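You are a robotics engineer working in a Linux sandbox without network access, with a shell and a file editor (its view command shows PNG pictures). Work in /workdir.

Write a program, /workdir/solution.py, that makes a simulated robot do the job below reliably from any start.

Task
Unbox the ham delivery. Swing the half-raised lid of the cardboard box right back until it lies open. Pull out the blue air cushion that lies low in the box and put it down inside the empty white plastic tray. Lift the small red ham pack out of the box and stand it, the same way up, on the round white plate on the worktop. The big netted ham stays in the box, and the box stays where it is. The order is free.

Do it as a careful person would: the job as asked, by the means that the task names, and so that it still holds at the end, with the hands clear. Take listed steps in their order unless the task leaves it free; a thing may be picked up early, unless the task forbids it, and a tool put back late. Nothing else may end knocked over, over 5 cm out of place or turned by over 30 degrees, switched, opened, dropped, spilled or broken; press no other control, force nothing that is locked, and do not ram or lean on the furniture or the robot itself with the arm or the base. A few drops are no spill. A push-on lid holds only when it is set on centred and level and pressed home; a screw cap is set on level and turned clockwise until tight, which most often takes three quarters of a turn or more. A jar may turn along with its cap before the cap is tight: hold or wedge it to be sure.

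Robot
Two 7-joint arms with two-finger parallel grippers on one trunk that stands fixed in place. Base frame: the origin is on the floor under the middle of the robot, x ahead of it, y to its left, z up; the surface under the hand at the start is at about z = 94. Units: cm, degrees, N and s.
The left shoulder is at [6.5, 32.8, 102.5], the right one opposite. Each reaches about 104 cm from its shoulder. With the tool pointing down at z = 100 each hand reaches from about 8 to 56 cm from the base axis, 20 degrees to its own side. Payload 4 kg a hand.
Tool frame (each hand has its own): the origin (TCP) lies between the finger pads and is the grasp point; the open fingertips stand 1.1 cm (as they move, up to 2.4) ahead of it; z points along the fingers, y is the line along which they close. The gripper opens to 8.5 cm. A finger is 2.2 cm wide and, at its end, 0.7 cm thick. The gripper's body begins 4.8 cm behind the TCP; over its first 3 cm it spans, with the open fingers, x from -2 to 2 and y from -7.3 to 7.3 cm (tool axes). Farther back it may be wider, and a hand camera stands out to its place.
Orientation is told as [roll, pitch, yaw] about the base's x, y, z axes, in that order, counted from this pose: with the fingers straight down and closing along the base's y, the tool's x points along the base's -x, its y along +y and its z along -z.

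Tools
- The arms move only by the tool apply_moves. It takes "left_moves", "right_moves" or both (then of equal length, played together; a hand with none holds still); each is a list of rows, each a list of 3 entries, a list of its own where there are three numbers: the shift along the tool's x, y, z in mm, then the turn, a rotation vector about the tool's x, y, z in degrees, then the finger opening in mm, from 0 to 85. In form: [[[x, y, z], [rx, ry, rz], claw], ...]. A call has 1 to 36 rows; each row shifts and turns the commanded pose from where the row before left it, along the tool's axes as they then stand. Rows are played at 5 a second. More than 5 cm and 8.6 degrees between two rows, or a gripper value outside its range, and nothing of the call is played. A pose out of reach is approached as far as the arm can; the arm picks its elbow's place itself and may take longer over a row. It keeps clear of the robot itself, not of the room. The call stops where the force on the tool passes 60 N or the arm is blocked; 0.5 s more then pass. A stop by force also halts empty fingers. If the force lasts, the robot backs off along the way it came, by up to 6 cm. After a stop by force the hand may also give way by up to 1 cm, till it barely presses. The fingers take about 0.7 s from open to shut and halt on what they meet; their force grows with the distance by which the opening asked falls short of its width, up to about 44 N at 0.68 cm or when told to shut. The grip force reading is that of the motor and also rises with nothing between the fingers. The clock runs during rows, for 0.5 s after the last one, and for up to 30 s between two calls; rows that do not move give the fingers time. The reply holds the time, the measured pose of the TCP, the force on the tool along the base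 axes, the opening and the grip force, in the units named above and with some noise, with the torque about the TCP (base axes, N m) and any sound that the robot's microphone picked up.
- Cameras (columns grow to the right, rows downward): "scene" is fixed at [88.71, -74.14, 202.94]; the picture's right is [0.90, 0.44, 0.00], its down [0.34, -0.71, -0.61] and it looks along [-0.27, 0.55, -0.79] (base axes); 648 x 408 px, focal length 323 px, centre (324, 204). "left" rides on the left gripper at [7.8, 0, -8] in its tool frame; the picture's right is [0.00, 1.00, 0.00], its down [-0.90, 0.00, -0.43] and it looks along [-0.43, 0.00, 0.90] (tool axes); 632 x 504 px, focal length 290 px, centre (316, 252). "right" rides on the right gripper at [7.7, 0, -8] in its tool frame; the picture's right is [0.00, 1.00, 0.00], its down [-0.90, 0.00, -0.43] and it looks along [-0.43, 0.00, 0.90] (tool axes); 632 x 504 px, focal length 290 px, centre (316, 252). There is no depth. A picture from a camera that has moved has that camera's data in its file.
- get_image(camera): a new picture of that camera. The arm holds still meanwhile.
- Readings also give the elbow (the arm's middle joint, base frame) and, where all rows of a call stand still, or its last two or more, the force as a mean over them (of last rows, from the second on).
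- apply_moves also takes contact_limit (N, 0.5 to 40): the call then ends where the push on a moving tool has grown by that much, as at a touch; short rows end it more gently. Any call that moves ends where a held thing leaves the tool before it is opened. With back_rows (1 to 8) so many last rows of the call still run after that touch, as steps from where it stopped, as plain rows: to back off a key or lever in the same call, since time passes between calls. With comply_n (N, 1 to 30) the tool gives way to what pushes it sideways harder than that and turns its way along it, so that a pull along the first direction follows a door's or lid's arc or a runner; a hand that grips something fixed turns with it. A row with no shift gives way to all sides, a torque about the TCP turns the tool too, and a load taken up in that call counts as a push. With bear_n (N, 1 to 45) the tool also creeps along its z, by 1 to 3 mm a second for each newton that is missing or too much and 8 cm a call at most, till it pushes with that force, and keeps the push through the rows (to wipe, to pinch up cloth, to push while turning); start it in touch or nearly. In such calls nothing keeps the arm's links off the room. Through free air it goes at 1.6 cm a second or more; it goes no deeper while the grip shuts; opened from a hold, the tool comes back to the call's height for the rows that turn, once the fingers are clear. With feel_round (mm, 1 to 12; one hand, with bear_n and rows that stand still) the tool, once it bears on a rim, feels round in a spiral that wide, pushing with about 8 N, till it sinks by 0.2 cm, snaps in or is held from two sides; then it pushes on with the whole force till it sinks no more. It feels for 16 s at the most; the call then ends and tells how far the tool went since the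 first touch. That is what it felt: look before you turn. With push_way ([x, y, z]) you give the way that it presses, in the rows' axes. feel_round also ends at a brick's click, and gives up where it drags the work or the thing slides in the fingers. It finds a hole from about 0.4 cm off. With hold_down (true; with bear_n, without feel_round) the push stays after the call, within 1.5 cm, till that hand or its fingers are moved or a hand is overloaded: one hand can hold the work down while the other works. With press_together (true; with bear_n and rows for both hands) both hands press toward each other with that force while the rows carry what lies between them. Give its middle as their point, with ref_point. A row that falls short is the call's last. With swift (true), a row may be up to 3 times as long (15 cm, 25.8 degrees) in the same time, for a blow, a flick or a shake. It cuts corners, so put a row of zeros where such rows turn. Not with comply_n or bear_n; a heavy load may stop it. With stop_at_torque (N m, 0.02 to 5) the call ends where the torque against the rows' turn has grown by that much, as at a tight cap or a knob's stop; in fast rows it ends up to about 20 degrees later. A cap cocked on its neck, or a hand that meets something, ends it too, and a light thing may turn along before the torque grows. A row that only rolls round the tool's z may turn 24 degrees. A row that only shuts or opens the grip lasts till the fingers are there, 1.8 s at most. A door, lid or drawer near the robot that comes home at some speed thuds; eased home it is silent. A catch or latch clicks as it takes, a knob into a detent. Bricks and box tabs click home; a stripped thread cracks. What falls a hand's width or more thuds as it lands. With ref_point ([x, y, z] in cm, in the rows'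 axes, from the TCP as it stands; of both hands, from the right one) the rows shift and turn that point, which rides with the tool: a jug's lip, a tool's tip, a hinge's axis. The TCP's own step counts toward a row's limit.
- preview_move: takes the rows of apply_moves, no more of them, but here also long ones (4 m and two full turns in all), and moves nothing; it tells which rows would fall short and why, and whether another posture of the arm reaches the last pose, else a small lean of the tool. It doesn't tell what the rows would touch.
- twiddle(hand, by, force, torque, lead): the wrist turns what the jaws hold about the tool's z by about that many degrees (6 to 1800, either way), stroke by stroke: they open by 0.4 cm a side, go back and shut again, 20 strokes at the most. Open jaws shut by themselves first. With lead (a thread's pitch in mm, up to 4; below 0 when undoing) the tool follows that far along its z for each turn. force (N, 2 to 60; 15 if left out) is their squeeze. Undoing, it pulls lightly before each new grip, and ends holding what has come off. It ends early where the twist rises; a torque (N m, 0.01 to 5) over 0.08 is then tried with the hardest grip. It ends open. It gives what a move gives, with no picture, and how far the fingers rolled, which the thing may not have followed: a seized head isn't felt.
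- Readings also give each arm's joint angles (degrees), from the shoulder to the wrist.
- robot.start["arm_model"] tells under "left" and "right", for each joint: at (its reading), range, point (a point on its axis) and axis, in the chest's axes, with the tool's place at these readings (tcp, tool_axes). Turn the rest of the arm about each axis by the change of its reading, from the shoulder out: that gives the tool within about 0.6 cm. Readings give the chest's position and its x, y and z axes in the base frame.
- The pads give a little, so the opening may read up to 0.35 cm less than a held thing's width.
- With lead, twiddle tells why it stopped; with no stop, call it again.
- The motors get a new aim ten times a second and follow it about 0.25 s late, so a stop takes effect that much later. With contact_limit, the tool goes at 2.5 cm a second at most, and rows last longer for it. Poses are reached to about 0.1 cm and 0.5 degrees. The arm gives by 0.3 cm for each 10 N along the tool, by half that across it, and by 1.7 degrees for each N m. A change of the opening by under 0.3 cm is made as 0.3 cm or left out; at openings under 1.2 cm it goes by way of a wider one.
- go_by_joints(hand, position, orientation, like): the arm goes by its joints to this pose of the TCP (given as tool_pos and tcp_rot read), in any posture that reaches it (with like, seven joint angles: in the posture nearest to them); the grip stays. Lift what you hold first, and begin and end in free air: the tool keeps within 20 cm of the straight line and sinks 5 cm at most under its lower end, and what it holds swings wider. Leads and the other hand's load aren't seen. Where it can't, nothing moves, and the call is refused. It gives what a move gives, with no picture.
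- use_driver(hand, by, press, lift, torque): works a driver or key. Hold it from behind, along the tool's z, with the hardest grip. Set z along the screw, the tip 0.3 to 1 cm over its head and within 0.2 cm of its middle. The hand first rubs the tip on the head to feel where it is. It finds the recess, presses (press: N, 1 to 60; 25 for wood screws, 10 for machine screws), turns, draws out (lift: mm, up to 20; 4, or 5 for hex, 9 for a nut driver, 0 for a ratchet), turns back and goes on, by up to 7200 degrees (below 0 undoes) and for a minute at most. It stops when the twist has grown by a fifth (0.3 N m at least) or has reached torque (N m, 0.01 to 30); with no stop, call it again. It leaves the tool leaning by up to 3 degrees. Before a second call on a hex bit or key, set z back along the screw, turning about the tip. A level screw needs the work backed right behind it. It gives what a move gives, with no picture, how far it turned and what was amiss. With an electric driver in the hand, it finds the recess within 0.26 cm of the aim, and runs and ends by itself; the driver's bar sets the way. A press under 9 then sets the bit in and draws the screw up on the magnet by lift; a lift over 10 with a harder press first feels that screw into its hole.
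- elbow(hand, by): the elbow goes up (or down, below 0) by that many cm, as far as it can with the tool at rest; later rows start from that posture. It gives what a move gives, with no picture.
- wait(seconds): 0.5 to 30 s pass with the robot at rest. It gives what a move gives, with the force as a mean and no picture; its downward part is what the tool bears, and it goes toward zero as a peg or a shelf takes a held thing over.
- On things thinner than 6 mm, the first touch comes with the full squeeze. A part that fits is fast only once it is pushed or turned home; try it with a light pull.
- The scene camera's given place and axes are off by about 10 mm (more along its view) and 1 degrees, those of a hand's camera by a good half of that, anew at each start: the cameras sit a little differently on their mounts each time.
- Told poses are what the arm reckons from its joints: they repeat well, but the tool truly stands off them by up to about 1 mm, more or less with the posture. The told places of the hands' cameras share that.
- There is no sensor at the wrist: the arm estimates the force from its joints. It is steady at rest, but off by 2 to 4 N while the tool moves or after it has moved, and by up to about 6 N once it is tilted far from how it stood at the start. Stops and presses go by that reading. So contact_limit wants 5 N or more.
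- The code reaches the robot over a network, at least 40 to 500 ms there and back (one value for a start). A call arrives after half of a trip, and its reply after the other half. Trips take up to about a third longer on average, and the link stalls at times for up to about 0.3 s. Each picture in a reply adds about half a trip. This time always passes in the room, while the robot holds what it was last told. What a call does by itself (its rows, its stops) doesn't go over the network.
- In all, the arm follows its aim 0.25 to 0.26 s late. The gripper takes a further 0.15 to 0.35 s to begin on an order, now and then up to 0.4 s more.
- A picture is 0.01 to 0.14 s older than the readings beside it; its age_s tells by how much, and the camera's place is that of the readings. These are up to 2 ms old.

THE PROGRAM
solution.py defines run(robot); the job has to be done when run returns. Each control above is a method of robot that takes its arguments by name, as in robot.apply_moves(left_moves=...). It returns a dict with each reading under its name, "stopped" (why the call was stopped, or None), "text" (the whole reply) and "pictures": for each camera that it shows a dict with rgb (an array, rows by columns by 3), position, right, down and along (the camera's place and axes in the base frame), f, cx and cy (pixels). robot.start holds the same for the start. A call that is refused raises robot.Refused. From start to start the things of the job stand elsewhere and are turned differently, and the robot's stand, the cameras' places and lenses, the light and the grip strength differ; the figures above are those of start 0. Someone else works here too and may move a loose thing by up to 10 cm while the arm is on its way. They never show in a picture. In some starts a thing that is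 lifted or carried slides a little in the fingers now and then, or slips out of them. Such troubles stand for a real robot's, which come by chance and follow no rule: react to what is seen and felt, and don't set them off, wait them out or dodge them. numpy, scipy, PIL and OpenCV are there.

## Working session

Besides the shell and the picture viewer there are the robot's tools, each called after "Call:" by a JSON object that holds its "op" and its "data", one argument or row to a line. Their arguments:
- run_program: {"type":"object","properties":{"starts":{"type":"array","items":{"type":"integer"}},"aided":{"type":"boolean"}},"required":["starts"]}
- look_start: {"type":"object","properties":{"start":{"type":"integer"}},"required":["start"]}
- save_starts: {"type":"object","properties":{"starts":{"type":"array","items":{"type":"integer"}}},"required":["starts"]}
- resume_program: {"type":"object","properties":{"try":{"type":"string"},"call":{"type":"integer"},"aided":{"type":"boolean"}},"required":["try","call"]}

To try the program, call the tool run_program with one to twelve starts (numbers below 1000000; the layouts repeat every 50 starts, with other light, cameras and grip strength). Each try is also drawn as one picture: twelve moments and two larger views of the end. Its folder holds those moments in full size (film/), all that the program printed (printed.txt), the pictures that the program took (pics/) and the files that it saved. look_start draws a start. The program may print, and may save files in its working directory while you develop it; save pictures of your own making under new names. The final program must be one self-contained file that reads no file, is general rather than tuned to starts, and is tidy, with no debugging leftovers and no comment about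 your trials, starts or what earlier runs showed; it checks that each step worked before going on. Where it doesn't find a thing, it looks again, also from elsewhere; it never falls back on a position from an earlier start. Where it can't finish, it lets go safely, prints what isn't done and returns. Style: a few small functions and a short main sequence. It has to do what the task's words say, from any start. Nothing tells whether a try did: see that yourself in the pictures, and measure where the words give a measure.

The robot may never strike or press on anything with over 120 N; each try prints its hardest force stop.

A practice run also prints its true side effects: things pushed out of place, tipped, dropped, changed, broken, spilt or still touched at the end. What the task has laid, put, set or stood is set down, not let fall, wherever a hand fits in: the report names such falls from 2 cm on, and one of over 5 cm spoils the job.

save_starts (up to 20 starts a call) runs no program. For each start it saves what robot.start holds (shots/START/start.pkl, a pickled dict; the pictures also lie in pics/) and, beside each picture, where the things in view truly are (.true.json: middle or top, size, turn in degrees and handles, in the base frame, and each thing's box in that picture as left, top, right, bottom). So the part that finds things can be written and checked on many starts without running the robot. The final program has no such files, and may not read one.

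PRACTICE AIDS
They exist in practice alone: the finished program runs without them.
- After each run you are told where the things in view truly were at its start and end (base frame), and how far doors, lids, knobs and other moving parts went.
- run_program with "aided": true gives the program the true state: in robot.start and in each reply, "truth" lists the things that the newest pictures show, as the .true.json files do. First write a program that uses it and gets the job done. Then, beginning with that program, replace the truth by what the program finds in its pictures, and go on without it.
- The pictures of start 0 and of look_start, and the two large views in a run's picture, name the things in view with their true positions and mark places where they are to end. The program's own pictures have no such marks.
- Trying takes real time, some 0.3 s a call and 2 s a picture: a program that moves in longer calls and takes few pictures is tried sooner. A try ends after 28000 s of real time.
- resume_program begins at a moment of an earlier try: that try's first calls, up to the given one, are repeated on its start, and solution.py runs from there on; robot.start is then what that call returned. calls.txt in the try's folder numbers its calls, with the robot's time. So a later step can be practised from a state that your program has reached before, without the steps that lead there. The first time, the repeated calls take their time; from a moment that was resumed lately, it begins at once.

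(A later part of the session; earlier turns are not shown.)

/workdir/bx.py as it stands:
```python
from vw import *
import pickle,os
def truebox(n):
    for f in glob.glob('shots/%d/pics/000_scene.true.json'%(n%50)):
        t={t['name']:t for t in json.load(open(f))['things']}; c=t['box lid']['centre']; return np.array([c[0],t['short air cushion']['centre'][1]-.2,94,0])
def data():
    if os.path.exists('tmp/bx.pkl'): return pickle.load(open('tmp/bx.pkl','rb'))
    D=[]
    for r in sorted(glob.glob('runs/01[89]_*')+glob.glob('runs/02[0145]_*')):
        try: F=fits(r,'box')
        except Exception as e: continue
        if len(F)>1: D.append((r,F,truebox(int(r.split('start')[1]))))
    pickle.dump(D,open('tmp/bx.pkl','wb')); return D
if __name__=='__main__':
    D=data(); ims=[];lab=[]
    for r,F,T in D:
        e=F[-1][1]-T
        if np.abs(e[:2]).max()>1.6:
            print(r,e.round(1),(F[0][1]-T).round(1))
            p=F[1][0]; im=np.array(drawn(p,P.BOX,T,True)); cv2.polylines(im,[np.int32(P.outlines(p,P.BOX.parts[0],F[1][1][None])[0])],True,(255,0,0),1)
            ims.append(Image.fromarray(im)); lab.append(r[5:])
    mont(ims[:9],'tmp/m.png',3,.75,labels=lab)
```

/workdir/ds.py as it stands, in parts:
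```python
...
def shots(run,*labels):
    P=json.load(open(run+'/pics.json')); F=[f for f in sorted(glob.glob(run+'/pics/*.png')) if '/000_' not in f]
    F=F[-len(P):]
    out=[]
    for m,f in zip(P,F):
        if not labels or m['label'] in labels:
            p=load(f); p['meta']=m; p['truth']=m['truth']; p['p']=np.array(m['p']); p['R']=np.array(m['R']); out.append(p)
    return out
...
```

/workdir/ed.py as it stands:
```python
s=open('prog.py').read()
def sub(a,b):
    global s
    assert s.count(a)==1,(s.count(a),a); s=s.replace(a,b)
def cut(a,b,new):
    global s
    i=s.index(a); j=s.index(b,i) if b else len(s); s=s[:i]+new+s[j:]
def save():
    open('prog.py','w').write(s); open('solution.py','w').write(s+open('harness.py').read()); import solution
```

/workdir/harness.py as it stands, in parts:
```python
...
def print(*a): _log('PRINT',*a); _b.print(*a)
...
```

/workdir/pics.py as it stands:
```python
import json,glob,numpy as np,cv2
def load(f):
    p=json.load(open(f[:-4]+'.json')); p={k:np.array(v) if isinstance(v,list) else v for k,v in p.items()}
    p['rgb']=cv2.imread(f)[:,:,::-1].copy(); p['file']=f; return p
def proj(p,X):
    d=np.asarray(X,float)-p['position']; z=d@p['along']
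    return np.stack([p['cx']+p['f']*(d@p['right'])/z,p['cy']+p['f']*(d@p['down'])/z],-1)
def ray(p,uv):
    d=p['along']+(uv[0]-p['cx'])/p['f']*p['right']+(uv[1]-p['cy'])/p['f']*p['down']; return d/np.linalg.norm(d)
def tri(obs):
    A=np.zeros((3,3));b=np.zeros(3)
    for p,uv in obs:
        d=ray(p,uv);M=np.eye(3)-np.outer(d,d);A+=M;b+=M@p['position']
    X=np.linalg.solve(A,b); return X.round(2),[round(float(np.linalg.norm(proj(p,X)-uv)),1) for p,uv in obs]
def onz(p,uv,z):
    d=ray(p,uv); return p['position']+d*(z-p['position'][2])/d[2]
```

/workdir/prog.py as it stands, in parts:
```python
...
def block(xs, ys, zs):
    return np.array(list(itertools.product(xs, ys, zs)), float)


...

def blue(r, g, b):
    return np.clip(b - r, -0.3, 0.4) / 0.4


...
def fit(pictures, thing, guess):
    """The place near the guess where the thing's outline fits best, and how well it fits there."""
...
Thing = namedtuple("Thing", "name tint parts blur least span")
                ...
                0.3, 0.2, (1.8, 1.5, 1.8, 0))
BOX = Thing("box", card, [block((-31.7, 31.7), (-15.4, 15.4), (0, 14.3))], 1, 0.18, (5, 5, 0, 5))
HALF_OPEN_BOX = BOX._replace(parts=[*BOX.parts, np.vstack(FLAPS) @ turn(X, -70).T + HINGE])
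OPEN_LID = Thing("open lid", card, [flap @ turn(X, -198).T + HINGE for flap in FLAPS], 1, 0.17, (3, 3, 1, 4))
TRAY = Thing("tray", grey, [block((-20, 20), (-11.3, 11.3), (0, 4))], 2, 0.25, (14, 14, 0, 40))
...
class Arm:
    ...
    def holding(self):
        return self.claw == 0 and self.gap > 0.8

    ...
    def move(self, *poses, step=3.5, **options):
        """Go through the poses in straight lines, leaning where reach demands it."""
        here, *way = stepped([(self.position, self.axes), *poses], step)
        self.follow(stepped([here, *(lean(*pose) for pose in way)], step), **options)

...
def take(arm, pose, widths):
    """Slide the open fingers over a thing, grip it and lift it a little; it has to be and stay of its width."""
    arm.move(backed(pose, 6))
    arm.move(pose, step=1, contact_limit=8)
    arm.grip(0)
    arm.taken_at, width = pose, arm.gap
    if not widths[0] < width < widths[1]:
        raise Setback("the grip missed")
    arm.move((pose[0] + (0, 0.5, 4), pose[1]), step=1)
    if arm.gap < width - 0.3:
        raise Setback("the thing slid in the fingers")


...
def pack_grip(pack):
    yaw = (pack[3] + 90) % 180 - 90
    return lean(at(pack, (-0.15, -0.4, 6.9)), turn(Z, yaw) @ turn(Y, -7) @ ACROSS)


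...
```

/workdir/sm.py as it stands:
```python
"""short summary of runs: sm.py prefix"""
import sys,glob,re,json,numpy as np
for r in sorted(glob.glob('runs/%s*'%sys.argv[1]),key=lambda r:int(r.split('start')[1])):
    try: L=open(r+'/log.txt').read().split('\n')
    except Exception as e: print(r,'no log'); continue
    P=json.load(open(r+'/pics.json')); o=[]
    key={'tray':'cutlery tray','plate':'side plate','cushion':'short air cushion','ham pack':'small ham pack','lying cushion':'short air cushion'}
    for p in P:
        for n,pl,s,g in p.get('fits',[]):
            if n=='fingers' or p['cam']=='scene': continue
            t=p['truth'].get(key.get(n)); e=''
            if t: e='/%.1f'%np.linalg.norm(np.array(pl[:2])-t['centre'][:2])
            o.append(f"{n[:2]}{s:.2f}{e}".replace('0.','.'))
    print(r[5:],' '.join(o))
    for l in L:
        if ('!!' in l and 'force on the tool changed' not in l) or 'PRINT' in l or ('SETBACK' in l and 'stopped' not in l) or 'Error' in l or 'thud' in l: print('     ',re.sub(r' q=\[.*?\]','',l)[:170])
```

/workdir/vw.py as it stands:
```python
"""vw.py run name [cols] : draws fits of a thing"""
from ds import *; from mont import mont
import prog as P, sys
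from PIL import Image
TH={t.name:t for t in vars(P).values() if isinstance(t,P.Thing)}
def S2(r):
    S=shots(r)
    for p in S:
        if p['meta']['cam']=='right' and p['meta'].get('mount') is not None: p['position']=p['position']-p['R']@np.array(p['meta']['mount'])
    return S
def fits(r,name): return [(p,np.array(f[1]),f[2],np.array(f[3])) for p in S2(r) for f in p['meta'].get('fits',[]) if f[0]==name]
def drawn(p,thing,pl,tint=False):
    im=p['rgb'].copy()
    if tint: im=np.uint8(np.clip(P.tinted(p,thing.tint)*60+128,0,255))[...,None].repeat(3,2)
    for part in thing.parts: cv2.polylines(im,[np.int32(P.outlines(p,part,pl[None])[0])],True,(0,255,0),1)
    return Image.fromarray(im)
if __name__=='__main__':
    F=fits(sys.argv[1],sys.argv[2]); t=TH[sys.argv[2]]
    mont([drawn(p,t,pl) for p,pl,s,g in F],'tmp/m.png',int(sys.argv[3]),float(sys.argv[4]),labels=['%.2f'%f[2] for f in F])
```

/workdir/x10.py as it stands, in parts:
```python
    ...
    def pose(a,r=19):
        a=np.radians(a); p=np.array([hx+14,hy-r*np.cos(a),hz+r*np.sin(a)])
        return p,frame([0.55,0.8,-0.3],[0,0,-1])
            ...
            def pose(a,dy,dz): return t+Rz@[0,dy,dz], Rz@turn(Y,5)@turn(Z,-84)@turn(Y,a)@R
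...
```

```bash
cd /workdir && cat > x13.py <<'E'
from bx import *
from multiprocessing import Pool
D=data()
def c0(r,g,b): return np.clip(g-b-0.6*(r-g),0,0.6)/0.2
def c1(r,g,b): return np.clip(g-b-0.6*(r-g),0.1,0.3)/0.1
def c2(r,g,b): return np.clip(g-b-0.6*(r-g),0,0.35)/0.15
def c3(r,g,b): return np.clip(np.maximum(g-b-0.6*(r-g),2*(g-r)+.2),0,0.35)/0.15
def c4(r,g,b): return np.clip(g-b-0.9*(r-g),-.1,0.25)/0.15
def c5(r,g,b): return np.clip(g-b-1.3*(r-g),-.3,0.1)/0.15
def c6(r,g,b): return np.clip(g-b-0.6*(r-g),0,0.35)/0.15+.5*np.clip(g,3.5,5)
def job(a):
    c,m,joint=a; E=[];S=[]
    for r,F,T in D:
        pl,s=P.fit([F[1][0]]+[F[0][0]]*joint,getattr(P,m)._replace(tint=c,span=(9,9,0,5)),F[0][1]); E.append(pl-T); S.append(s)
    E=np.array(E); return ' '.join(map(str,(c.__name__,m,joint,'max',np.abs(E).max(0).round(1),'mean',E.mean(0).round(1),'sd',E.std(0).round(1),'s',np.min(S).round(2),np.median(S).round(2),(np.abs(E[:,:2]).max(1)>2.5).sum())))
print(os.cpu_count())
for l in Pool().map(job,[(c,m,j) for c in (c0,c1,c2,c3,c4,c5,c6) for m in ('BOX','HALF_OPEN_BOX') for j in (0,1)]): print(l)
E
OMP_NUM_THREADS=1 timeout 560 python x13.py
```

```text
2
c0 BOX 0 max [10.6  2.7  0.   2.3] mean [ 0.1 -0.3  0.  -0.8] sd [4.3 0.8 0.  0.8] s 0.23 0.33 9
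c0 BOX 1 max [12.5  3.4  0.   2.7] mean [ 0.2 -0.1  0.  -0.8] sd [2.8 1.  0.  0.9] s 0.17 0.25 4
c0 HALF_OPEN_BOX 0 max [ 5.5 10.1  0.   5.1] mean [-1.  -4.3  0.   1.7] sd [1.8 3.3 0.  1.9] s 0.21 0.28 27
c0 HALF_OPEN_BOX 1 max [3.7 7.6 0.  5.5] mean [-0.5 -1.5  0.   0.4] sd [1.4 2.4 0.  2.1] s 0.14 0.2 15
c1 BOX 0 max [10.3  2.7  0.   2.3] mean [-0.2 -0.3  0.  -0.6] sd [2.5 0.8 0.  0.9] s 0.33 0.46 4
c1 BOX 1 max [5.6 3.4 0.  2.1] mean [-0.1 -0.1  0.  -0.7] sd [1.5 1.  0.  0.8] s 0.24 0.37 3
c1 HALF_OPEN_BOX 0 max [4.5 9.3 0.  3.3] mean [-0.9 -1.1  0.  -0.4] sd [1.2 2.8 0.  1.3] s 0.27 0.35 6
c1 HALF_OPEN_BOX 1 max [2.3 3.4 0.  4.6] mean [-0.1 -0.1  0.  -0.5] sd [1.1 1.2 0.  1.3] s 0.19 0.28 4
c2 BOX 0 max [10.   2.7  0.   2.6] mean [-0.5 -0.3  0.  -0.7] sd [3.  0.8 0.  0.9] s 0.27 0.41 6
c2 BOX 1 max [12.5  3.3  0.   2.1] mean [-0.  -0.1  0.  -0.7] sd [2.4 1.  0.  0.8] s 0.2 0.31 3
c2 HALF_OPEN_BOX 0 max [4.6 9.  0.  4.6] mean [-0.5 -1.4  0.   0. ] sd [1.6 3.  0.  1.4] s 0.22 0.32 10
c2 HALF_OPEN_BOX 1 max [3.8 3.5 0.  4.5] mean [-0.2 -0.1  0.  -0.2] sd [1.2 1.2 0.  1.4] s 0.17 0.24 4
c3 BOX 0 max [9.5 2.8 0.  2.2] mean [ 0.8 -0.3  0.  -0.7] sd [3.4 0.8 0.  0.9] s 0.27 0.42 12
c3 BOX 1 max [6.6 2.  0.  2.5] mean [ 0.1 -0.1  0.  -0.7] sd [1.6 0.9 0.  0.9] s 0.2 0.3 3
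c3 HALF_OPEN_BOX 0 max [ 7.7 10.1  0.   5. ] mean [ 0.3 -2.3  0.   0.4] sd [3.1 3.4 0.  1.9] s 0.21 0.34 17
c3 HALF_OPEN_BOX 1 max [5.5 3.6 0.  4.4] mean [-0.1 -0.2  0.  -0.3] sd [1.6 1.1 0.  1.6] s 0.15 0.23 4
c4 BOX 0 max [9.8 2.8 0.  2.6] mean [-0.2 -0.3  0.  -0.5] sd [1.7 0.8 0.  0.9] s 0.28 0.42 2
c4 BOX 1 max [4.  1.9 0.  2.8] mean [ 0.1 -0.1  0.  -0.6] sd [1.2 0.9 0.  1. ] s 0.21 0.32 3
c4 HALF_OPEN_BOX 0 max [6.3 8.9 0.  3.3] mean [-0.9 -0.9  0.  -0. ] sd [1.4 2.6 0.  1.3] s 0.22 0.31 9
c4 HALF_OPEN_BOX 1 max [2.3 3.  0.  4.4] mean [-0.2 -0.1  0.  -0.1] sd [1.  1.  0.  1.5] s 0.16 0.24 2
c5 BOX 0 max [1.9 1.9 0.  2.2] mean [-0.5 -0.3  0.  -0.6] sd [0.5 0.7 0.  0.9] s 0.26 0.42 0
c5 BOX 1 max [4.  3.3 0.  1.9] mean [ 0.3  0.1  0.  -0.4] sd [1.3 1.1 0.  0.9] s 0.23 0.31 5
c5 HALF_OPEN_BOX 0 max [5.3 9.2 0.  4.8] mean [-0.6 -1.   0.   0.1] sd [1.3 2.4 0.  1.6] s 0.17 0.3 7
c5 HALF_OPEN_BOX 1 max [3.8 3.6 0.  3.2] mean [ 0.1 -0.   0.  -0.4] sd [1.1 1.2 0.  1. ] s 0.16 0.22 5
c6 BOX 0 max [10.4  2.   0.   2.5] mean [-0.  -0.2  0.  -0.7] sd [2.5 0.7 0.  0.9] s 0.28 0.43 3
c6 BOX 1 max [4.1 2.  0.  2.4] mean [ 0.1 -0.1  0.  -0.7] sd [1.2 0.9 0.  1. ] s 0.22 0.33 2
c6 HALF_OPEN_BOX 0 max [7.5 9.  0.  3.1] mean [-0.7 -1.1  0.  -0.5] sd [1.5 2.7 0.  1.3] s 0.23 0.33 7
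c6 HALF_OPEN_BOX 1 max [3.7 3.4 0.  4.4] mean [-0.  -0.1  0.  -0.4] sd [1.2 1.2 0.  1.3] s 0.18 0.26 4
```

```bash
cd /workdir && cat > x13.py <<'E'
from bx import *
from multiprocessing import Pool
D=data()
def job(a):
    k,lo,hi=a
    def c(r,g,b): return np.clip(g-b-k*(r-g),lo,hi)/0.15
    E=[];S=[];E0=[]
    for r,F,T in D:
        pl,s=P.fit([F[1][0]],P.BOX._replace(tint=c,span=(9,9,0,5)),F[0][1]); E.append(pl-T); S.append(s)
        E0.append(P.fit([F[0][0]],P.HALF_OPEN_BOX._replace(tint=c,blur=3,span=(35,45,0,30)),(65,-20,94,0))[0]-T)
    E=np.array(E); return ' '.join(map(str,(a,'max',np.abs(E).max(0).round(1),'mean',E.mean(0).round(1),'sd',E.std(0).round(1),'s',np.min(S).round(2),np.median(S).round(2),(np.abs(E[:,:2]).max(1)>2.5).sum(),'scene',np.abs(E0).max(0).round(1),np.std(E0,0).round(1))))
for l in Pool().map(job,[(1.3,-.3,.1),(1.3,-.3,.2),(1.1,-.2,.15),(1.5,-.4,.05),(1.5,-.3,.1),(1.3,-.15,.05),(1.8,-.4,0),(1.3,-.3,0)]): print(l)
E
OMP_NUM_THREADS=1 timeout 560 python x13.py
```

```text
(1.3, -0.3, 0.1) max [1.9 1.9 0.  2.2] mean [-0.5 -0.3  0.  -0.6] sd [0.5 0.7 0.  0.9] s 0.26 0.42 0 scene [3.9 3.4 0.  3.5] [1.4 1.4 0.  1.1]
(1.3, -0.3, 0.2) max [1.7 1.9 0.  2.4] mean [-0.4 -0.2  0.  -0.5] sd [0.5 0.7 0.  0.8] s 0.32 0.44 0 scene [3.6 3.4 0.  3.3] [1.4 1.4 0.  1.1]
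(1.1, -0.2, 0.15) max [1.9 1.9 0.  2.2] mean [-0.5 -0.3  0.  -0.5] sd [0.5 0.7 0.  0.9] s 0.28 0.41 0 scene [4.  3.4 0.  3.5] [1.5 1.4 0.  1. ]
(1.5, -0.4, 0.05) max [2.  1.9 0.  2.3] mean [-0.4 -0.2  0.  -0.5] sd [0.5 0.7 0.  0.8] s 0.22 0.41 0 scene [3.9 3.4 0.  3.4] [1.4 1.4 0.  1.1]
(1.5, -0.3, 0.1) max [1.7 2.  0.  2.2] mean [-0.4 -0.3  0.  -0.6] sd [0.5 0.7 0.  0.8] s 0.27 0.45 0 scene [4.  3.4 0.  3.3] [1.4 1.4 0.  1.1]
(1.3, -0.15, 0.05) max [2.  2.  0.  2.5] mean [-0.5 -0.3  0.  -0.9] sd [0.6 0.7 0.  1. ] s 0.17 0.35 0 scene [4.1 4.3 0.  3.3] [1.5 1.6 0.  1.1]
(1.8, -0.4, 0) max [2.  2.  0.  2.2] mean [-0.4 -0.2  0.  -0.6] sd [0.5 0.7 0.  0.8] s 0.19 0.44 0 scene [4.1 3.3 0.  3.5] [1.5 1.4 0.  1.1]
(1.3, -0.3, 0) max [9.1 8.7 0.  2.5] mean [-1.6 -0.3  0.  -1.2] sd [2.4 1.6 0.  0.9] s 0.07 0.26 6 scene [12.3 36.1  0.  28.1] [2.4 8.6 0.  5.2]
```

```bash
cd /workdir && cat > x14.py <<'E'
from bx import *
def new(r,g,b): return np.clip(g-b-1.3*(r-g),-.3,.2)/0.15
import pics
rows=[]
for r in sorted(glob.glob('runs/*')):
    if not os.path.exists(r+'/pics.json'): continue
    T=truebox(int(r.split('start')[1]))
    try: S=shots(r)
    except Exception: continue
    for p in S:
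        if p['meta']['cam']=='left' and np.linalg.norm(p['position']-[25,45,122])<16:
            lid=p['truth'].get('box lid',{}).get('centre',[0,0,0])[2]
            rows.append((r[5:],p['meta']['label'],lid,[round(float(P.fit([p],P.OPEN_LID._replace(tint=t,span=(4,4,1,4)),T)[1]),2) for t in (P.card,new)]))
for l in rows:
    if l[2]>110 or min(l[3])<.27: print(l)
a=np.array([l[3] for l in rows if l[2]<110]); print(len(a),a.min(0),np.median(a,0))
E
python x14.py
```

```text
('018_start50', '', 123.2, [0.06, 0.11])
('018_start50', '', 103.6, [0.26, 0.26])
('019_start51', '', 123.2, [0.03, 0.05])
('019_start51', '', 103.6, [0.3, 0.23])
('019_start52', '', 123.2, [0.05, 0.06])
('019_start52', '', 103.6, [0.35, 0.26])
('019_start53', '', 123.2, [0.06, 0.07])
('019_start54', '', 123.2, [0.05, 0.05])
('019_start54', '', 103.6, [0.31, 0.23])
('019_start55', '', 123.2, [0.04, 0.1])
('019_start55', '', 103.6, [0.31, 0.24])
('019_start56', '', 123.2, [0.05, 0.07])
('019_start56', '', 103.6, [0.29, 0.18])
('020_start57', '', 103.6, [0.33, 0.26])
('020_start59', '', 103.6, [0.3, 0.24])
('020_start60', '', 103.6, [0.35, 0.25])
('020_start61', '', 103.6, [0.32, 0.22])
('020_start62', '', 103.6, [0.3, 0.22])
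('020_start63', '', 103.6, [0.27, 0.19])
('020_start64', '', 103.6, [0.32, 0.23])
('020_start65', '', 103.6, [0.27, 0.2])
('020_start66', '', 103.6, [0.29, 0.16])
('020_start67', '', 103.6, [0.29, 0.22])
('020_start68', '', 103.6, [0.29, 0.21])
('021_start58', '', 103.6, [0.26, 0.18])
('021_start6', '', 103.6, [0.28, 0.18])
('024_start100', '', 103.6, [0.29, 0.22])
('024_start101', '', 103.6, [0.33, 0.26])
('024_start102', '', 103.6, [0.3, 0.21])
('024_start103', '', 103.6, [0.27, 0.21])
('024_start104', '', 103.6, [0.29, 0.19])
('024_start105', '', 103.6, [0.32, 0.23])
('025_start106', '', 0, [0.27, 0.19])
('025_start107', '', 0, [0.28, 0.23])
('025_start108', '', 0, [0.33, 0.2])
('025_start109', '', 0, [0.28, 0.21])
('025_start110', '', 0, [0.33, 0.22])
('025_start111', '', 0, [0.29, 0.25])
('025_start112', '', 0, [0.3, 0.22])
('025_start113', '', 0, [0.22, 0.15])
('025_start113', '', 0, [0.22, 0.17])
('025_start113', '', 0, [0.23, 0.17])
('025_start113', '', 0, [0.23, 0.16])
('025_start113', '', 0, [0.24, 0.18])
('025_start114', '', 0, [0.31, 0.19])
('025_start115', '', 0, [0.27, 0.2])
('025_start116', '', 0, [0.33, 0.22])
('025_start117', '', 0, [0.29, 0.23])
42 [0.22 0.15] [0.29 0.22]
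```

```bash
cd /workdir && python - <<'E'
from ed import *
sub('''def blue(r, g, b):''','''def ochre(r, g, b):
    return np.clip(g - b - 1.3 * (r - g), -0.3, 0.2) / 0.15


def blue(r, g, b):''')
sub('Thing("box", card, [block((-31.7, 31.7), (-15.4, 15.4), (0, 14.3))], 1, 0.18, (5, 5, 0, 5))','Thing("box", ochre, [block((-31.7, 31.7), (-15.4, 15.4), (0, 14.3))], 1, 0.2, (7, 7, 0, 5))')
sub('1, 0.17, (3, 3, 1, 4))','1, 0.14, (4, 4, 1, 4))')
sub('return self.claw == 0 and self.gap > 0.8','return self.gap > 0.8 and 10 * self.gap - self.claw > 2')
sub('''    arm.move((pose[0] + (0, 0.5, 4), pose[1]), step=1)
''','''    if width > 5:
        arm.claw = 10 * width - 5
    arm.move((pose[0] + (0, 0.5, 4), pose[1]), step=1)
''')
sub('(-0.15, -0.4, 6.9)','(-0.15, -0.1, 6.9)')
save()
E
```

```text
(no output)
```

Call:
{"op": "run_program", "data": {
  "starts": [108,109,110,112,113]
}}

```text
start 108: the program ran to its end; ended at 131 s after 55 calls; force stops 0; side effects: none; picture: runs/026_start108/film.png
truly, at the start (base frame, cm): box lid middle [86.8, -8.4, 123.2], turned to 70.6 degrees (shut 0.0, open 197.0); small ham pack middle [76.8, -28.6, 100.0], turned 90.0 degrees; side plate middle [43.5, -20.0, 95.0], turned 90.0 degrees; short air cushion middle [60.0, -18.5, 100.1]; cutlery tray middle [56.3, -55.0, 96.0], turned -160.0 degrees; far side flap middle [54.8, -13.7, 120.8], turned to 19.5 degrees (shut 0.0, open 80.0); far tuck tab middle [53.8, -20.8, 139.3], turned to 24.0 degrees (shut 0.0, open 80.0)
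truly, at the end (base frame, cm): box lid middle [86.8, 11.6, 103.6], turned to 198.3 degrees (shut 0.0, open 197.0); small ham pack middle [43.9, -20.5, 100.2], turned 89.0 degrees; side plate middle [43.5, -20.0, 95.0], turned 90.0 degrees; short air cushion middle [59.7, -51.8, 97.5]; cutlery tray middle [56.3, -55.0, 96.0], turned -160.0 degrees; far tuck tab middle [53.8, 31.8, 103.7], turned to 24.0 degrees (shut 0.0, open 80.0); far side flap middle [54.8, 13.0, 109.3], turned to 19.5 degrees (shut 0.0, open 80.0)
truly, parts that move: box lid turns from 0 (shut) to 197 (open) degrees: 70.6 at the start, 70.6 to 198.3 on the way, 198.3 at the end; far side flap turns from 0 (shut) to 80 (open) degrees: 19.5 at the start, 19.5 to 19.5 on the way, 19.5 at the end; far tuck tab turns from 0 (shut) to 80 (open) degrees: 24 at the start, 24 to 24 on the way, 24 at the end; front flap turns from 90 (shut) to 21 (open) degrees: 22 at the start, 22 to 22 on the way, 22 at the end

start 109: the program ran to its end; ended at 128 s after 53 calls; force stops 0; side effects: none; picture: runs/026_start109/film.png
truly, at the start (base frame, cm): box lid middle [86.8, 1.6, 123.2], turned to 70.6 degrees (shut 0.0, open 197.0); small ham pack middle [76.8, -18.6, 100.0], turned 90.0 degrees; side plate middle [39.9, -5.9, 95.0], turned -95.0 degrees; short air cushion middle [60.0, -8.5, 100.1]; cutlery tray middle [54.6, -41.2, 96.0], turned 172.0 degrees; far side flap middle [54.8, -3.7, 120.8], turned to 19.5 degrees (shut 0.0, open 80.0); far tuck tab middle [53.8, -10.8, 139.3], turned to 24.0 degrees (shut 0.0, open 80.0)
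truly, at the end (base frame, cm): box lid middle [86.8, 21.6, 103.6], turned to 198.3 degrees (shut 0.0, open 197.0); small ham pack middle [39.9, -6.8, 100.2], turned 90.0 degrees; side plate middle [39.9, -5.9, 95.0], turned -95.0 degrees; short air cushion middle [59.4, -39.2, 97.3]; cutlery tray middle [54.6, -41.2, 96.0], turned 172.0 degrees; far tuck tab middle [53.8, 41.8, 103.7], turned to 24.0 degrees (shut 0.0, open 80.0); far side flap middle [54.8, 23.0, 109.3], turned to 19.5 degrees (shut 0.0, open 80.0)
truly, parts that move: box lid turns from 0 (shut) to 197 (open) degrees: 70.6 at the start, 70.6 to 198.3 on the way, 198.3 at the end; far side flap turns from 0 (shut) to 80 (open) degrees: 19.5 at the start, 19.5 to 19.5 on the way, 19.5 at the end; far tuck tab turns from 0 (shut) to 80 (open) degrees: 24 at the start, 24 to 24 on the way, 24 at the end; front flap turns from 90 (shut) to 21 (open) degrees: 22 at the start, 22 to 22 on the way, 22 at the end

start 110: the program ran to its end; ended at 137 s after 53 calls; force stops 0; side effects: none; picture: runs/026_start110/film.png
truly, at the start (base frame, cm): box lid middle [81.8, -8.4, 123.2], turned to 70.6 degrees (shut 0.0, open 197.0); small ham pack middle [71.8, -28.6, 100.0], turned 90.0 degrees; side plate middle [35.1, -9.1, 95.0], turned -81.0 degrees; short air cushion middle [55.0, -18.5, 100.1]; cutlery tray middle [46.2, -51.4, 96.0], turned -4.0 degrees; far side flap middle [49.8, -13.7, 120.8], turned to 19.5 degrees (shut 0.0, open 80.0); far tuck tab middle [48.8, -20.8, 139.3], turned to 24.0 degrees (shut 0.0, open 80.0)
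truly, at the end (base frame, cm): box lid middle [81.8, 11.6, 103.6], turned to 198.3 degrees (shut 0.0, open 197.0); small ham pack middle [35.9, -10.0, 100.2], turned 86.0 degrees; side plate middle [35.1, -9.1, 95.0], turned -81.0 degrees; short air cushion middle [50.7, -49.4, 97.4]; cutlery tray middle [46.2, -51.4, 96.0], turned -4.0 degrees; far tuck tab middle [48.8, 31.8, 103.7], turned to 24.0 degrees (shut 0.0, open 80.0); far side flap middle [49.8, 13.0, 109.3], turned to 19.5 degrees (shut 0.0, open 80.0)
truly, parts that move: box lid turns from 0 (shut) to 197 (open) degrees: 70.6 at the start, 70.6 to 198.3 on the way, 198.3 at the end; far side flap turns from 0 (shut) to 80 (open) degrees: 19.5 at the start, 19.5 to 19.5 on the way, 19.5 at the end; far tuck tab turns from 0 (shut) to 80 (open) degrees: 24 at the start, 24 to 24 on the way, 24 at the end; front flap turns from 90 (shut) to 21 (open) degrees: 22 at the start, 22 to 22 on the way, 22 at the end

start 112: the program ran to its end; ended at 128 s after 55 calls; force stops 0; side effects: none; picture: runs/026_start112/film.png
truly, at the start (base frame, cm): box lid middle [81.8, 6.6, 123.2], turned to 70.6 degrees (shut 0.0, open 197.0); small ham pack middle [71.8, -13.6, 100.0], turned 90.0 degrees; side plate middle [36.3, 1.7, 95.0], turned -1.0 degrees; short air cushion middle [55.0, -3.5, 100.1]; cutlery tray middle [58.5, -37.5, 96.0], turned 179.0 degrees; far side flap middle [49.8, 1.3, 120.8], turned to 19.5 degrees (shut 0.0, open 80.0); far tuck tab middle [48.8, -5.8, 139.3], turned to 24.0 degrees (shut 0.0, open 80.0)
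truly, at the end (base frame, cm): box lid middle [81.8, 26.6, 103.6], turned to 198.3 degrees (shut 0.0, open 197.0); small ham pack middle [36.7, 0.4, 100.2], turned 85.0 degrees; side plate middle [36.3, 1.7, 95.0], turned -1.0 degrees; short air cushion middle [63.0, -35.1, 97.4]; cutlery tray middle [58.5, -37.5, 96.0], turned 179.0 degrees; far tuck tab middle [48.8, 46.8, 103.7], turned to 24.0 degrees (shut 0.0, open 80.0); far side flap middle [49.8, 28.0, 109.3], turned to 19.5 degrees (shut 0.0, open 80.0)
truly, parts that move: box lid turns from 0 (shut) to 197 (open) degrees: 70.6 at the start, 70.6 to 198.3 on the way, 198.3 at the end; far side flap turns from 0 (shut) to 80 (open) degrees: 19.5 at the start, 19.5 to 19.5 on the way, 19.5 at the end; far tuck tab turns from 0 (shut) to 80 (open) degrees: 24 at the start, 24 to 24 on the way, 24 at the end; front flap turns from 90 (shut) to 21 (open) degrees: 22 at the start, 22 to 22 on the way, 22 at the end

start 113: the program ran to its end; ended at 110 s after 53 calls; force stops 0; side effects: none; picture: runs/026_start113/film.png
truly, at the start (base frame, cm): box lid middle [81.8, 6.6, 123.2], turned to 70.6 degrees (shut 0.0, open 197.0); small ham pack middle [71.8, -13.6, 100.0], turned 90.0 degrees; side plate middle [36.0, -8.8, 95.0], turned 3.0 degrees; short air cushion middle [55.0, -3.5, 100.1]; cutlery tray middle [51.6, -36.5, 96.0], turned -1.0 degrees; far side flap middle [49.8, 1.3, 120.8], turned to 19.5 degrees (shut 0.0, open 80.0); far tuck tab middle [48.8, -5.8, 139.3], turned to 24.0 degrees (shut 0.0, open 80.0)
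truly, at the end (base frame, cm): box lid middle [81.8, 26.6, 103.6], turned to 198.3 degrees (shut 0.0, open 197.0); small ham pack middle [36.1, -10.1, 100.2], turned 86.0 degrees; side plate middle [36.0, -8.8, 95.0], turned 3.0 degrees; short air cushion middle [56.0, -34.1, 97.4]; cutlery tray middle [51.6, -36.5, 96.0], turned -1.0 degrees; far tuck tab middle [48.8, 46.8, 103.7], turned to 24.0 degrees (shut 0.0, open 80.0); far side flap middle [49.8, 28.0, 109.3], turned to 19.5 degrees (shut 0.0, open 80.0)
truly, parts that move: box lid turns from 0 (shut) to 197 (open) degrees: 70.6 at the start, 70.6 to 198.3 on the way, 198.3 at the end; far side flap turns from 0 (shut) to 80 (open) degrees: 19.5 at the start, 19.5 to 19.5 on the way, 19.5 at the end; far tuck tab turns from 0 (shut) to 80 (open) degrees: 24 at the start, 24 to 24 on the way, 24 at the end; front flap turns from 90 (shut) to 21 (open) degrees: 22 at the start, 22 to 22 on the way, 22 at the end
```

```bash
cd /workdir && python sm.py 026; for s in 108 109 110 112 113; do sed -n '/ham pack/,$p' runs/026_start$s/log.txt | awk '/grip 0/{f=1} f' | grep -oE 'gap=[0-9.]+' | head -7 | tr '\n' ' '; echo; done; cat tmp/prog_v2.py harness.py > solution.py
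```

```text
026_start108 bo.47 op.33 tr.61 cu.41 cu.48 tr.42 tr.68 pl.48 pl.45 ha.53 ha.45 pl.47 ha.45
026_start109 bo.36 op.29 tr.76 cu.40 cu.50 tr.42 tr.74 pl.49 ha.51 ha.40 pl.50 ha.45
026_start110 bo.45 op.32 tr.83 cu.51 cu.49 tr.45 tr.83 pl.50 ha.56 ha.46 pl.48 ha.45
026_start112 bo.39 op.29 tr.68 cu.43 cu.49 tr.33 tr.62 pl.51 pl.45 ha.49 ha.40 pl.51 ha.42
026_start113 bo.43 op.22 tr.82 cu.47 cu.46 tr.45 tr.82 pl.44 ha.44 ha.37 pl.53 ha.42
gap=6.91 gap=6.91 gap=6.91 gap=6.91 gap=6.91 gap=6.91 gap=6.91 
gap=6.96 gap=6.96 gap=6.96 gap=6.96 gap=6.96 gap=6.96 gap=6.96 
gap=6.94 gap=6.9 gap=6.9 gap=6.9 gap=6.9 gap=6.9 gap=6.9 
gap=6.92 gap=6.92 gap=6.92 gap=6.92 gap=6.88 gap=6.88 gap=6.88 
gap=6.9 gap=6.9 gap=6.86 gap=6.86 gap=6.86 gap=6.86 gap=6.86 
```

Call:
{"op": "run_program", "data": {
  "starts": [109,112]
}}

```text
start 109: the program ran to its end; ended at 130 s after 57 calls; force stops 0; side effects: ham tip tipped; ham tip is still touched; picture: runs/027_start109/film.png
truly, at the start (base frame, cm): box lid middle [86.8, 1.6, 123.2], turned to 70.6 degrees (shut 0.0, open 197.0); small ham pack middle [76.8, -18.6, 100.0], turned 90.0 degrees; side plate middle [39.9, -5.9, 95.0], turned -95.0 degrees; short air cushion middle [60.0, -8.5, 100.1]; cutlery tray middle [54.6, -41.2, 96.0], turned 172.0 degrees; far side flap middle [54.8, -3.7, 120.8], turned to 19.5 degrees (shut 0.0, open 80.0); far tuck tab middle [53.8, -10.8, 139.3], turned to 24.0 degrees (shut 0.0, open 80.0)
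truly, at the end (base frame, cm): box lid middle [86.8, 21.6, 103.6], turned to 198.3 degrees (shut 0.0, open 197.0); small ham pack middle [79.8, -16.1, 97.9], turned 163.0 degrees; side plate middle [39.9, -5.9, 95.0], turned -95.0 degrees; short air cushion middle [59.3, -39.4, 97.4]; cutlery tray middle [54.6, -41.2, 96.0], turned 172.0 degrees; cardboard box middle [86.8, -8.7, 101.1], turned 90.0 degrees; netted ham middle [85.9, -4.9, 100.6], turned 90.0 degrees; delivery note middle [92.7, -42.3, 94.3], its own corners [[97.8, -49.7, 94.2], [97.8, -49.7, 94.2], [97.8, -49.7, 94.1], [97.8, -49.7, 94.2]], 27% lying open; far tuck tab middle [53.8, 41.8, 103.7], turned to 24.0 degrees (shut 0.0, open 80.0); clear document bag middle [94.2, -42.3, 94.2], its own corners [[84.3, -33.0, 94.1], [84.8, -52.0, 94.1], [103.4, -51.5, 94.3], [102.9, -32.6, 94.3]], 100% lying open; far side flap middle [54.8, 23.0, 109.3], turned to 19.5 degrees (shut 0.0, open 80.0)
truly, parts that move: box lid turns from 0 (shut) to 197 (open) degrees: 70.6 at the start, 70.6 to 198.3 on the way, 198.3 at the end; far side flap turns from 0 (shut) to 80 (open) degrees: 19.5 at the start, 19.5 to 19.5 on the way, 19.5 at the end; far tuck tab turns from 0 (shut) to 80 (open) degrees: 24 at the start, 24 to 24 on the way, 24 at the end; front flap turns from 90 (shut) to 21 (open) degrees: 22 at the start, 22 to 22 on the way, 22 at the end
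The job is not finished: stopped in row 3 (right hand): the held thing left the tool; the commanded pose is now the measured one.

start 112: the program ran to its end; ended at 176 s after 76 calls; force stops 0; side effects: ham tip tipped; ham tip was dropped, not set down; small ham pack was let fall 9 cm into its place; picture: runs/027_start112/film.png
truly, at the start (base frame, cm): box lid middle [81.8, 6.6, 123.2], turned to 70.6 degrees (shut 0.0, open 197.0); small ham pack middle [71.8, -13.6, 100.0], turned 90.0 degrees; side plate middle [36.3, 1.7, 95.0], turned -1.0 degrees; short air cushion middle [55.0, -3.5, 100.1]; cutlery tray middle [58.5, -37.5, 96.0], turned 179.0 degrees; far side flap middle [49.8, 1.3, 120.8], turned to 19.5 degrees (shut 0.0, open 80.0); far tuck tab middle [48.8, -5.8, 139.3], turned to 24.0 degrees (shut 0.0, open 80.0)
truly, at the end (base frame, cm): box lid middle [81.8, 26.6, 103.6], turned to 198.3 degrees (shut 0.0, open 197.0); small ham pack middle [67.5, -8.5, 97.9], turned 159.0 degrees; side plate middle [36.3, 1.7, 95.0], turned -1.0 degrees; short air cushion middle [63.0, -35.2, 97.4]; cutlery tray middle [58.5, -37.5, 96.0], turned 179.0 degrees; cardboard box middle [81.8, -3.7, 101.1], turned 90.0 degrees; netted ham middle [80.9, 0.1, 100.6], turned 90.0 degrees; far tuck tab middle [48.8, 46.8, 103.7], turned to 24.0 degrees (shut 0.0, open 80.0); far side flap middle [49.8, 28.0, 109.3], turned to 19.5 degrees (shut 0.0, open 80.0); delivery note middle [87.7, -37.3, 94.3], its own corners [[92.8, -44.7, 94.2], [92.8, -44.7, 94.2], [92.8, -44.7, 94.1], [92.8, -44.7, 94.2]], 27% lying open; clear document bag middle [89.2, -37.3, 94.2], its own corners [[79.3, -28.0, 94.1], [79.8, -47.0, 94.1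], [98.4, -46.5, 94.3], [97.9, -27.6, 94.3]], 100% lying open
truly, parts that move: box lid turns from 0 (shut) to 197 (open) degrees: 70.6 at the start, 70.6 to 202.3 on the way, 198.3 at the end; far side flap turns from 0 (shut) to 80 (open) degrees: 19.5 at the start, 19.5 to 19.5 on the way, 19.5 at the end; far tuck tab turns from 0 (shut) to 80 (open) degrees: 24 at the start, 24 to 24 on the way, 24 at the end; front flap turns from 90 (shut) to 21 (open) degrees: 22 at the start, 22 to 22 on the way, 22 at the end
The job is not finished: stopped in row 4 (right hand): the held thing left the tool; the commanded pose is now the measured one.
```

```bash
cd /workdir && for s in 109 112; do echo == $s; sed -n '/ham pack/,$p' runs/027_start$s/log.txt | sed 's/ q=\[.*\]//' | grep -v 'plate\|SETBACK stopped' | cut -c1-135 | head -${N:-12}; done; sed -n '/ham pack/,$p' runs/027_start112/log.txt | sed 's/ q=\[.*\]//' | grep -v 'plate\|SETBACK stopped' | cut -c1-135 | tail -16; for r in 025_start109 026_start109 027_start109 025_start112 026_start112 027_start112; do grep -B1 -A3 -m3 'grip 0' runs/$r/log.txt | grep -A2 'gap=6\.[0-9]* F' | head -1; done; head -c 1500 runs/027_start109/calls.txt | head -5; grep -n 'left the tool' runs/027_start109/calls.txt | cut -c1-600 | head -3
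```

```text
== 109
   FIT #11 ham pack [76.62, -18.63, 94.5, 0.69] s=0.51 guess=[74.5, -17.3, 94.4, -1.4] 0.6s 
t=91.2 r p=[74.6, -19.3, 112.2] e=0.1 r=[17.0, 2.0, -89.0] F=[0.4, -1.2, 0.8] gap=8.52 
   FIT #12 ham pack [76.61, -18.36, 94.7, -0.34] s=0.40 guess=[76.6, -18.6, 94.5, 0.7] 0.4s 
t=93.0 r p=[75.5, -18.9, 107.6] e=0.1 r=[14.0, 1.0, -90.0] F=[0.6, -1.8, 1.3] gap=8.52 
t=96.2 r p=[76.3, -18.7, 101.5] e=0.2 r=[10.0, 0.0, -90.0] F=[-0.4, -1.0, 1.0] gap=8.52 
t=98.1 grip 0 gap=6.96 F=[0.3, -0.8, 2.7]
t=100.5 r p=[76.7, -18.3, 106.6] e=1.1 r=[15.0, 2.0, -91.0] F=[0.4, -1.6, 0.3] gap=0.0 !! stopped in row 4 (right hand): the held thing
t=103.4 r p=[76.6, -18.3, 121.0] e=0.1 r=[30.0, 5.0, -90.0] F=[1.0, -1.9, 0.5] gap=0.0 
t=105.7 grip 85 gap=8.52 F=[0.7, -1.8, 0.7]
t=109.1 home right
t=112.5 r p=[39.9, -14.1, 124.7] e=0.1 r=[-0.0, 10.0, -90.0] F=[1.4, -0.5, 0.2] gap=8.52 
t=116.1 r p=[67.2, -23.1, 123.5] e=0.1 r=[16.0, 14.0, -86.0] F=[1.5, -0.8, 0.9] gap=8.52 
== 112
   FIT #12 ham pack [71.42, -13.47, 94.8, -0.05] s=0.48 guess=[69.5, -11.5, 94.4, 0.4] 0.4s 
t=94.1 r p=[69.9, -13.9, 112.7] e=0.1 r=[12.0, 1.0, -90.0] F=[0.2, -1.0, 0.1] gap=8.51 
   FIT #13 ham pack [71.55, -13.29, 94.75, -1.54] s=0.38 guess=[71.4, -13.5, 94.8, -0.0] 0.4s 
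t=96.2 r p=[70.7, -13.6, 107.6] e=0.1 r=[8.0, 0.0, -91.0] F=[1.0, -0.6, -0.8] gap=8.51 
t=99.5 r p=[71.4, -13.7, 101.6] e=0.1 r=[7.0, 0.0, -92.0] F=[-0.2, 0.3, 0.5] gap=8.51 
t=101.8 grip 0 gap=6.95 F=[-0.8, -0.8, 1.3]
t=103.5 r p=[71.4, -13.3, 105.5] e=0.1 r=[7.0, 0.0, -92.0] F=[0.1, 0.3, -4.5] gap=6.95 
t=105.5 r p=[69.2, -12.6, 113.0] e=8.5 r=[12.0, 2.0, -91.0] F=[0.6, 0.3, 0.0] gap=0.0 !! stopped in row 7 (right hand): the held thing 
t=107.9 r p=[69.2, -12.6, 121.0] e=0.1 r=[22.0, 5.0, -91.0] F=[0.9, 0.4, -1.7] gap=0.0 
t=110.6 grip 85 gap=8.51 F=[0.3, 0.4, -2.0]
t=114.5 home right
t=118.1 r p=[40.2, -14.2, 124.8] e=0.2 r=[-0.0, 10.0, -90.0] F=[0.2, -0.4, -0.6] gap=8.51 
t=132.7 r p=[68.9, -3.6, 108.2] e=0.1 r=[12.0, 5.0, -109.0] F=[-0.5, 0.3, 0.1] gap=8.51 
t=136.0 r p=[69.8, -3.8, 102.3] e=0.1 r=[9.0, 2.0, -109.0] F=[-1.3, -1.2, 3.7] gap=8.55 
t=141.7 r p=[69.9, -3.4, 120.8] e=0.2 r=[23.0, 14.0, -106.0] F=[0.5, 0.7, -1.8] gap=0.0 
t=144.4 grip 85 gap=8.51 F=[0.9, 0.9, 0.3]
t=149.0 home right
t=153.2 r p=[39.9, -14.2, 124.7] e=0.1 r=[0.0, 10.0, -90.0] F=[0.4, -0.4, 0.4] gap=8.51 
t=156.0 r p=[36.2, -2.0, 124.7] e=0.1 r=[-0.0, 10.0, -90.0] F=[0.5, -1.4, -0.5] gap=8.51 
t=160.1 r p=[63.6, -17.7, 123.6] e=0.1 r=[12.0, 14.0, -87.0] F=[-0.2, 0.2, -0.8] gap=8.51 
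   FIT #21 ham pack [67.79, -8.09, 94.8, 45.2] s=0.36 guess=[69.5, -11.5, 94.4, 0.4] 0.4s 
t=163.3 r p=[67.1, -9.4, 112.6] e=0.0 r=[10.0, -1.0, -45.0] F=[1.0, 0.2, -0.9] gap=8.51 
   FIT #22 ham pack [67.42, -7.32, 94.46, 155.31] s=0.26 guess=[67.8, -8.1, 94.8, 45.2] 0.4s 
t=167.3 r p=[67.2, -6.7, 107.5] e=0.2 r=[8.0, 1.0, -115.0] F=[0.3, 0.4, 0.1] gap=8.51 
t=171.4 r p=[67.7, -7.0, 101.3] e=0.1 r=[7.0, 0.0, -115.0] F=[0.0, -1.0, 2.0] gap=8.51 
   SETBACK the hand fell short of its aim
t=175.6 r p=[67.8, -6.9, 105.9] e=15.1 r=[8.0, 1.0, -115.0] F=[1.0, -1.0, -0.3] gap=0.0 !! stopped in row 4 (right hand): the held thin
PRINT The job is not finished: stopped in row 4 (right hand): the held thing left the tool; the commanded pose is now the measured one.
t=97.4 grip 0 gap=6.99 F=[0.8, -0.8, 3.3]
t=102.4 grip 0 gap=6.96 F=[2.4, -1.5, 2.6]
t=98.1 grip 0 gap=6.96 F=[0.3, -0.8, 2.7]
t=101.1 grip 0 gap=6.95 F=[-1.2, -0.1, 2.6]
t=100.8 grip 0 gap=6.92 F=[-0.2, -0.3, 1.6]
t=101.8 grip 0 gap=6.95 F=[-0.8, -0.8, 1.3]
1 2.6 s apply_moves
2 16.5 s go_by_joints
3 16.7 s get_image
4 19.8 s apply_moves
5 20.0 s get_image
```

```bash
cd /workdir && sed 's/if width > 5:/if width > 50:/' prog.py | cat - harness.py > solution.py
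```

```text
(no output)
```

Call:
{"op": "run_program", "data": {
  "starts": [109,110,112]
}}

```text
start 109: the program ran to its end; ended at 161 s after 72 calls; force stops 0; side effects: none; picture: runs/028_start109/film.png
truly, at the start (base frame, cm): box lid middle [86.8, 1.6, 123.2], turned to 70.6 degrees (shut 0.0, open 197.0); small ham pack middle [76.8, -18.6, 100.0], turned 90.0 degrees; side plate middle [39.9, -5.9, 95.0], turned -95.0 degrees; short air cushion middle [60.0, -8.5, 100.1]; cutlery tray middle [54.6, -41.2, 96.0], turned 172.0 degrees; far side flap middle [54.8, -3.7, 120.8], turned to 19.5 degrees (shut 0.0, open 80.0); far tuck tab middle [53.8, -10.8, 139.3], turned to 24.0 degrees (shut 0.0, open 80.0)
truly, at the end (base frame, cm): box lid middle [86.8, 21.6, 103.6], turned to 198.3 degrees (shut 0.0, open 197.0); small ham pack middle [39.5, -6.8, 100.2], turned 90.0 degrees; side plate middle [39.9, -5.9, 95.0], turned -95.0 degrees; short air cushion middle [59.3, -39.4, 97.4]; cutlery tray middle [54.6, -41.2, 96.0], turned 172.0 degrees; far tuck tab middle [53.8, 41.8, 103.7], turned to 24.0 degrees (shut 0.0, open 80.0); far side flap middle [54.8, 23.0, 109.3], turned to 19.5 degrees (shut 0.0, open 80.0)
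truly, parts that move: box lid turns from 0 (shut) to 197 (open) degrees: 70.6 at the start, 70.6 to 198.3 on the way, 198.3 at the end; far side flap turns from 0 (shut) to 80 (open) degrees: 19.5 at the start, 19.5 to 19.5 on the way, 19.5 at the end; far tuck tab turns from 0 (shut) to 80 (open) degrees: 24 at the start, 24 to 24 on the way, 24 at the end; front flap turns from 90 (shut) to 21 (open) degrees: 22 at the start, 22 to 22 on the way, 22 at the end

start 110: the program ran to its end; ended at 113 s after 43 calls; force stops 0; side effects: ham tip is still touched; picture: runs/028_start110/film.png
truly, at the start (base frame, cm): box lid middle [81.8, -8.4, 123.2], turned to 70.6 degrees (shut 0.0, open 197.0); small ham pack middle [71.8, -28.6, 100.0], turned 90.0 degrees; side plate middle [35.1, -9.1, 95.0], turned -81.0 degrees; short air cushion middle [55.0, -18.5, 100.1]; cutlery tray middle [46.2, -51.4, 96.0], turned -4.0 degrees; far side flap middle [49.8, -13.7, 120.8], turned to 19.5 degrees (shut 0.0, open 80.0); far tuck tab middle [48.8, -20.8, 139.3], turned to 24.0 degrees (shut 0.0, open 80.0)
truly, at the end (base frame, cm): box lid middle [81.8, 11.6, 103.6], turned to 198.3 degrees (shut 0.0, open 197.0); small ham pack middle [74.1, -29.3, 100.0], turned 87.0 degrees; side plate middle [35.1, -9.1, 95.0], turned -81.0 degrees; short air cushion middle [50.8, -49.1, 97.4]; cutlery tray middle [46.2, -51.4, 96.0], turned -4.0 degrees; cardboard box middle [81.8, -18.7, 101.1], turned 90.0 degrees; netted ham middle [80.9, -14.9, 100.6], turned 90.0 degrees; delivery note middle [87.7, -52.3, 94.3], its own corners [[92.8, -59.7, 94.2], [92.8, -59.7, 94.2], [92.8, -59.7, 94.1], [92.8, -59.7, 94.2]], 27% lying open; clear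 document bag middle [89.2, -52.3, 94.2], its own corners [[79.3, -43.0, 94.1], [79.8, -62.0, 94.1], [98.4, -61.5, 94.3], [97.9, -42.6, 94.3]], 100% lying open; far tuck tab middle [48.8, 31.8, 103.7], turned to 24.0 degrees (shut 0.0, open 80.0); far side flap middle [49.8, 13.0, 109.3], turned to 19.5 degrees (shut 0.0, open 80.0)
truly, parts that move: box lid turns from 0 (shut) to 197 (open) degrees: 70.6 at the start, 70.6 to 198.3 on the way, 198.3 at the end; far side flap turns from 0 (shut) to 80 (open) degrees: 19.5 at the start, 19.5 to 19.5 on the way, 19.5 at the end; far tuck tab turns from 0 (shut) to 80 (open) degrees: 24 at the start, 24 to 24 on the way, 24 at the end; front flap turns from 90 (shut) to 21 (open) degrees: 22 at the start, 22 to 22 on the way, 22 at the end
The job is not finished: stopped in row 1 (right hand): the held thing left the tool; the commanded pose is now the measured one.

start 112: the program ran to its end; ended at 127 s after 55 calls; force stops 0; side effects: none; picture: runs/028_start112/film.png
truly, at the start (base frame, cm): box lid middle [81.8, 6.6, 123.2], turned to 70.6 degrees (shut 0.0, open 197.0); small ham pack middle [71.8, -13.6, 100.0], turned 90.0 degrees; side plate middle [36.3, 1.7, 95.0], turned -1.0 degrees; short air cushion middle [55.0, -3.5, 100.1]; cutlery tray middle [58.5, -37.5, 96.0], turned 179.0 degrees; far side flap middle [49.8, 1.3, 120.8], turned to 19.5 degrees (shut 0.0, open 80.0); far tuck tab middle [48.8, -5.8, 139.3], turned to 24.0 degrees (shut 0.0, open 80.0)
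truly, at the end (base frame, cm): box lid middle [81.8, 26.6, 103.6], turned to 198.3 degrees (shut 0.0, open 197.0); small ham pack middle [36.5, 0.5, 100.2], turned 84.0 degrees; side plate middle [36.3, 1.7, 95.0], turned -1.0 degrees; short air cushion middle [63.0, -35.0, 97.4]; cutlery tray middle [58.5, -37.5, 96.0], turned 179.0 degrees; far tuck tab middle [48.8, 46.8, 103.7], turned to 24.0 degrees (shut 0.0, open 80.0); far side flap middle [49.8, 28.0, 109.3], turned to 19.5 degrees (shut 0.0, open 80.0)
truly, parts that move: box lid turns from 0 (shut) to 197 (open) degrees: 70.6 at the start, 70.6 to 198.3 on the way, 198.3 at the end; far side flap turns from 0 (shut) to 80 (open) degrees: 19.5 at the start, 19.5 to 19.5 on the way, 19.5 at the end; far tuck tab turns from 0 (shut) to 80 (open) degrees: 24 at the start, 24 to 24 on the way, 24 at the end; front flap turns from 90 (shut) to 21 (open) degrees: 22 at the start, 22 to 22 on the way, 22 at the end
```

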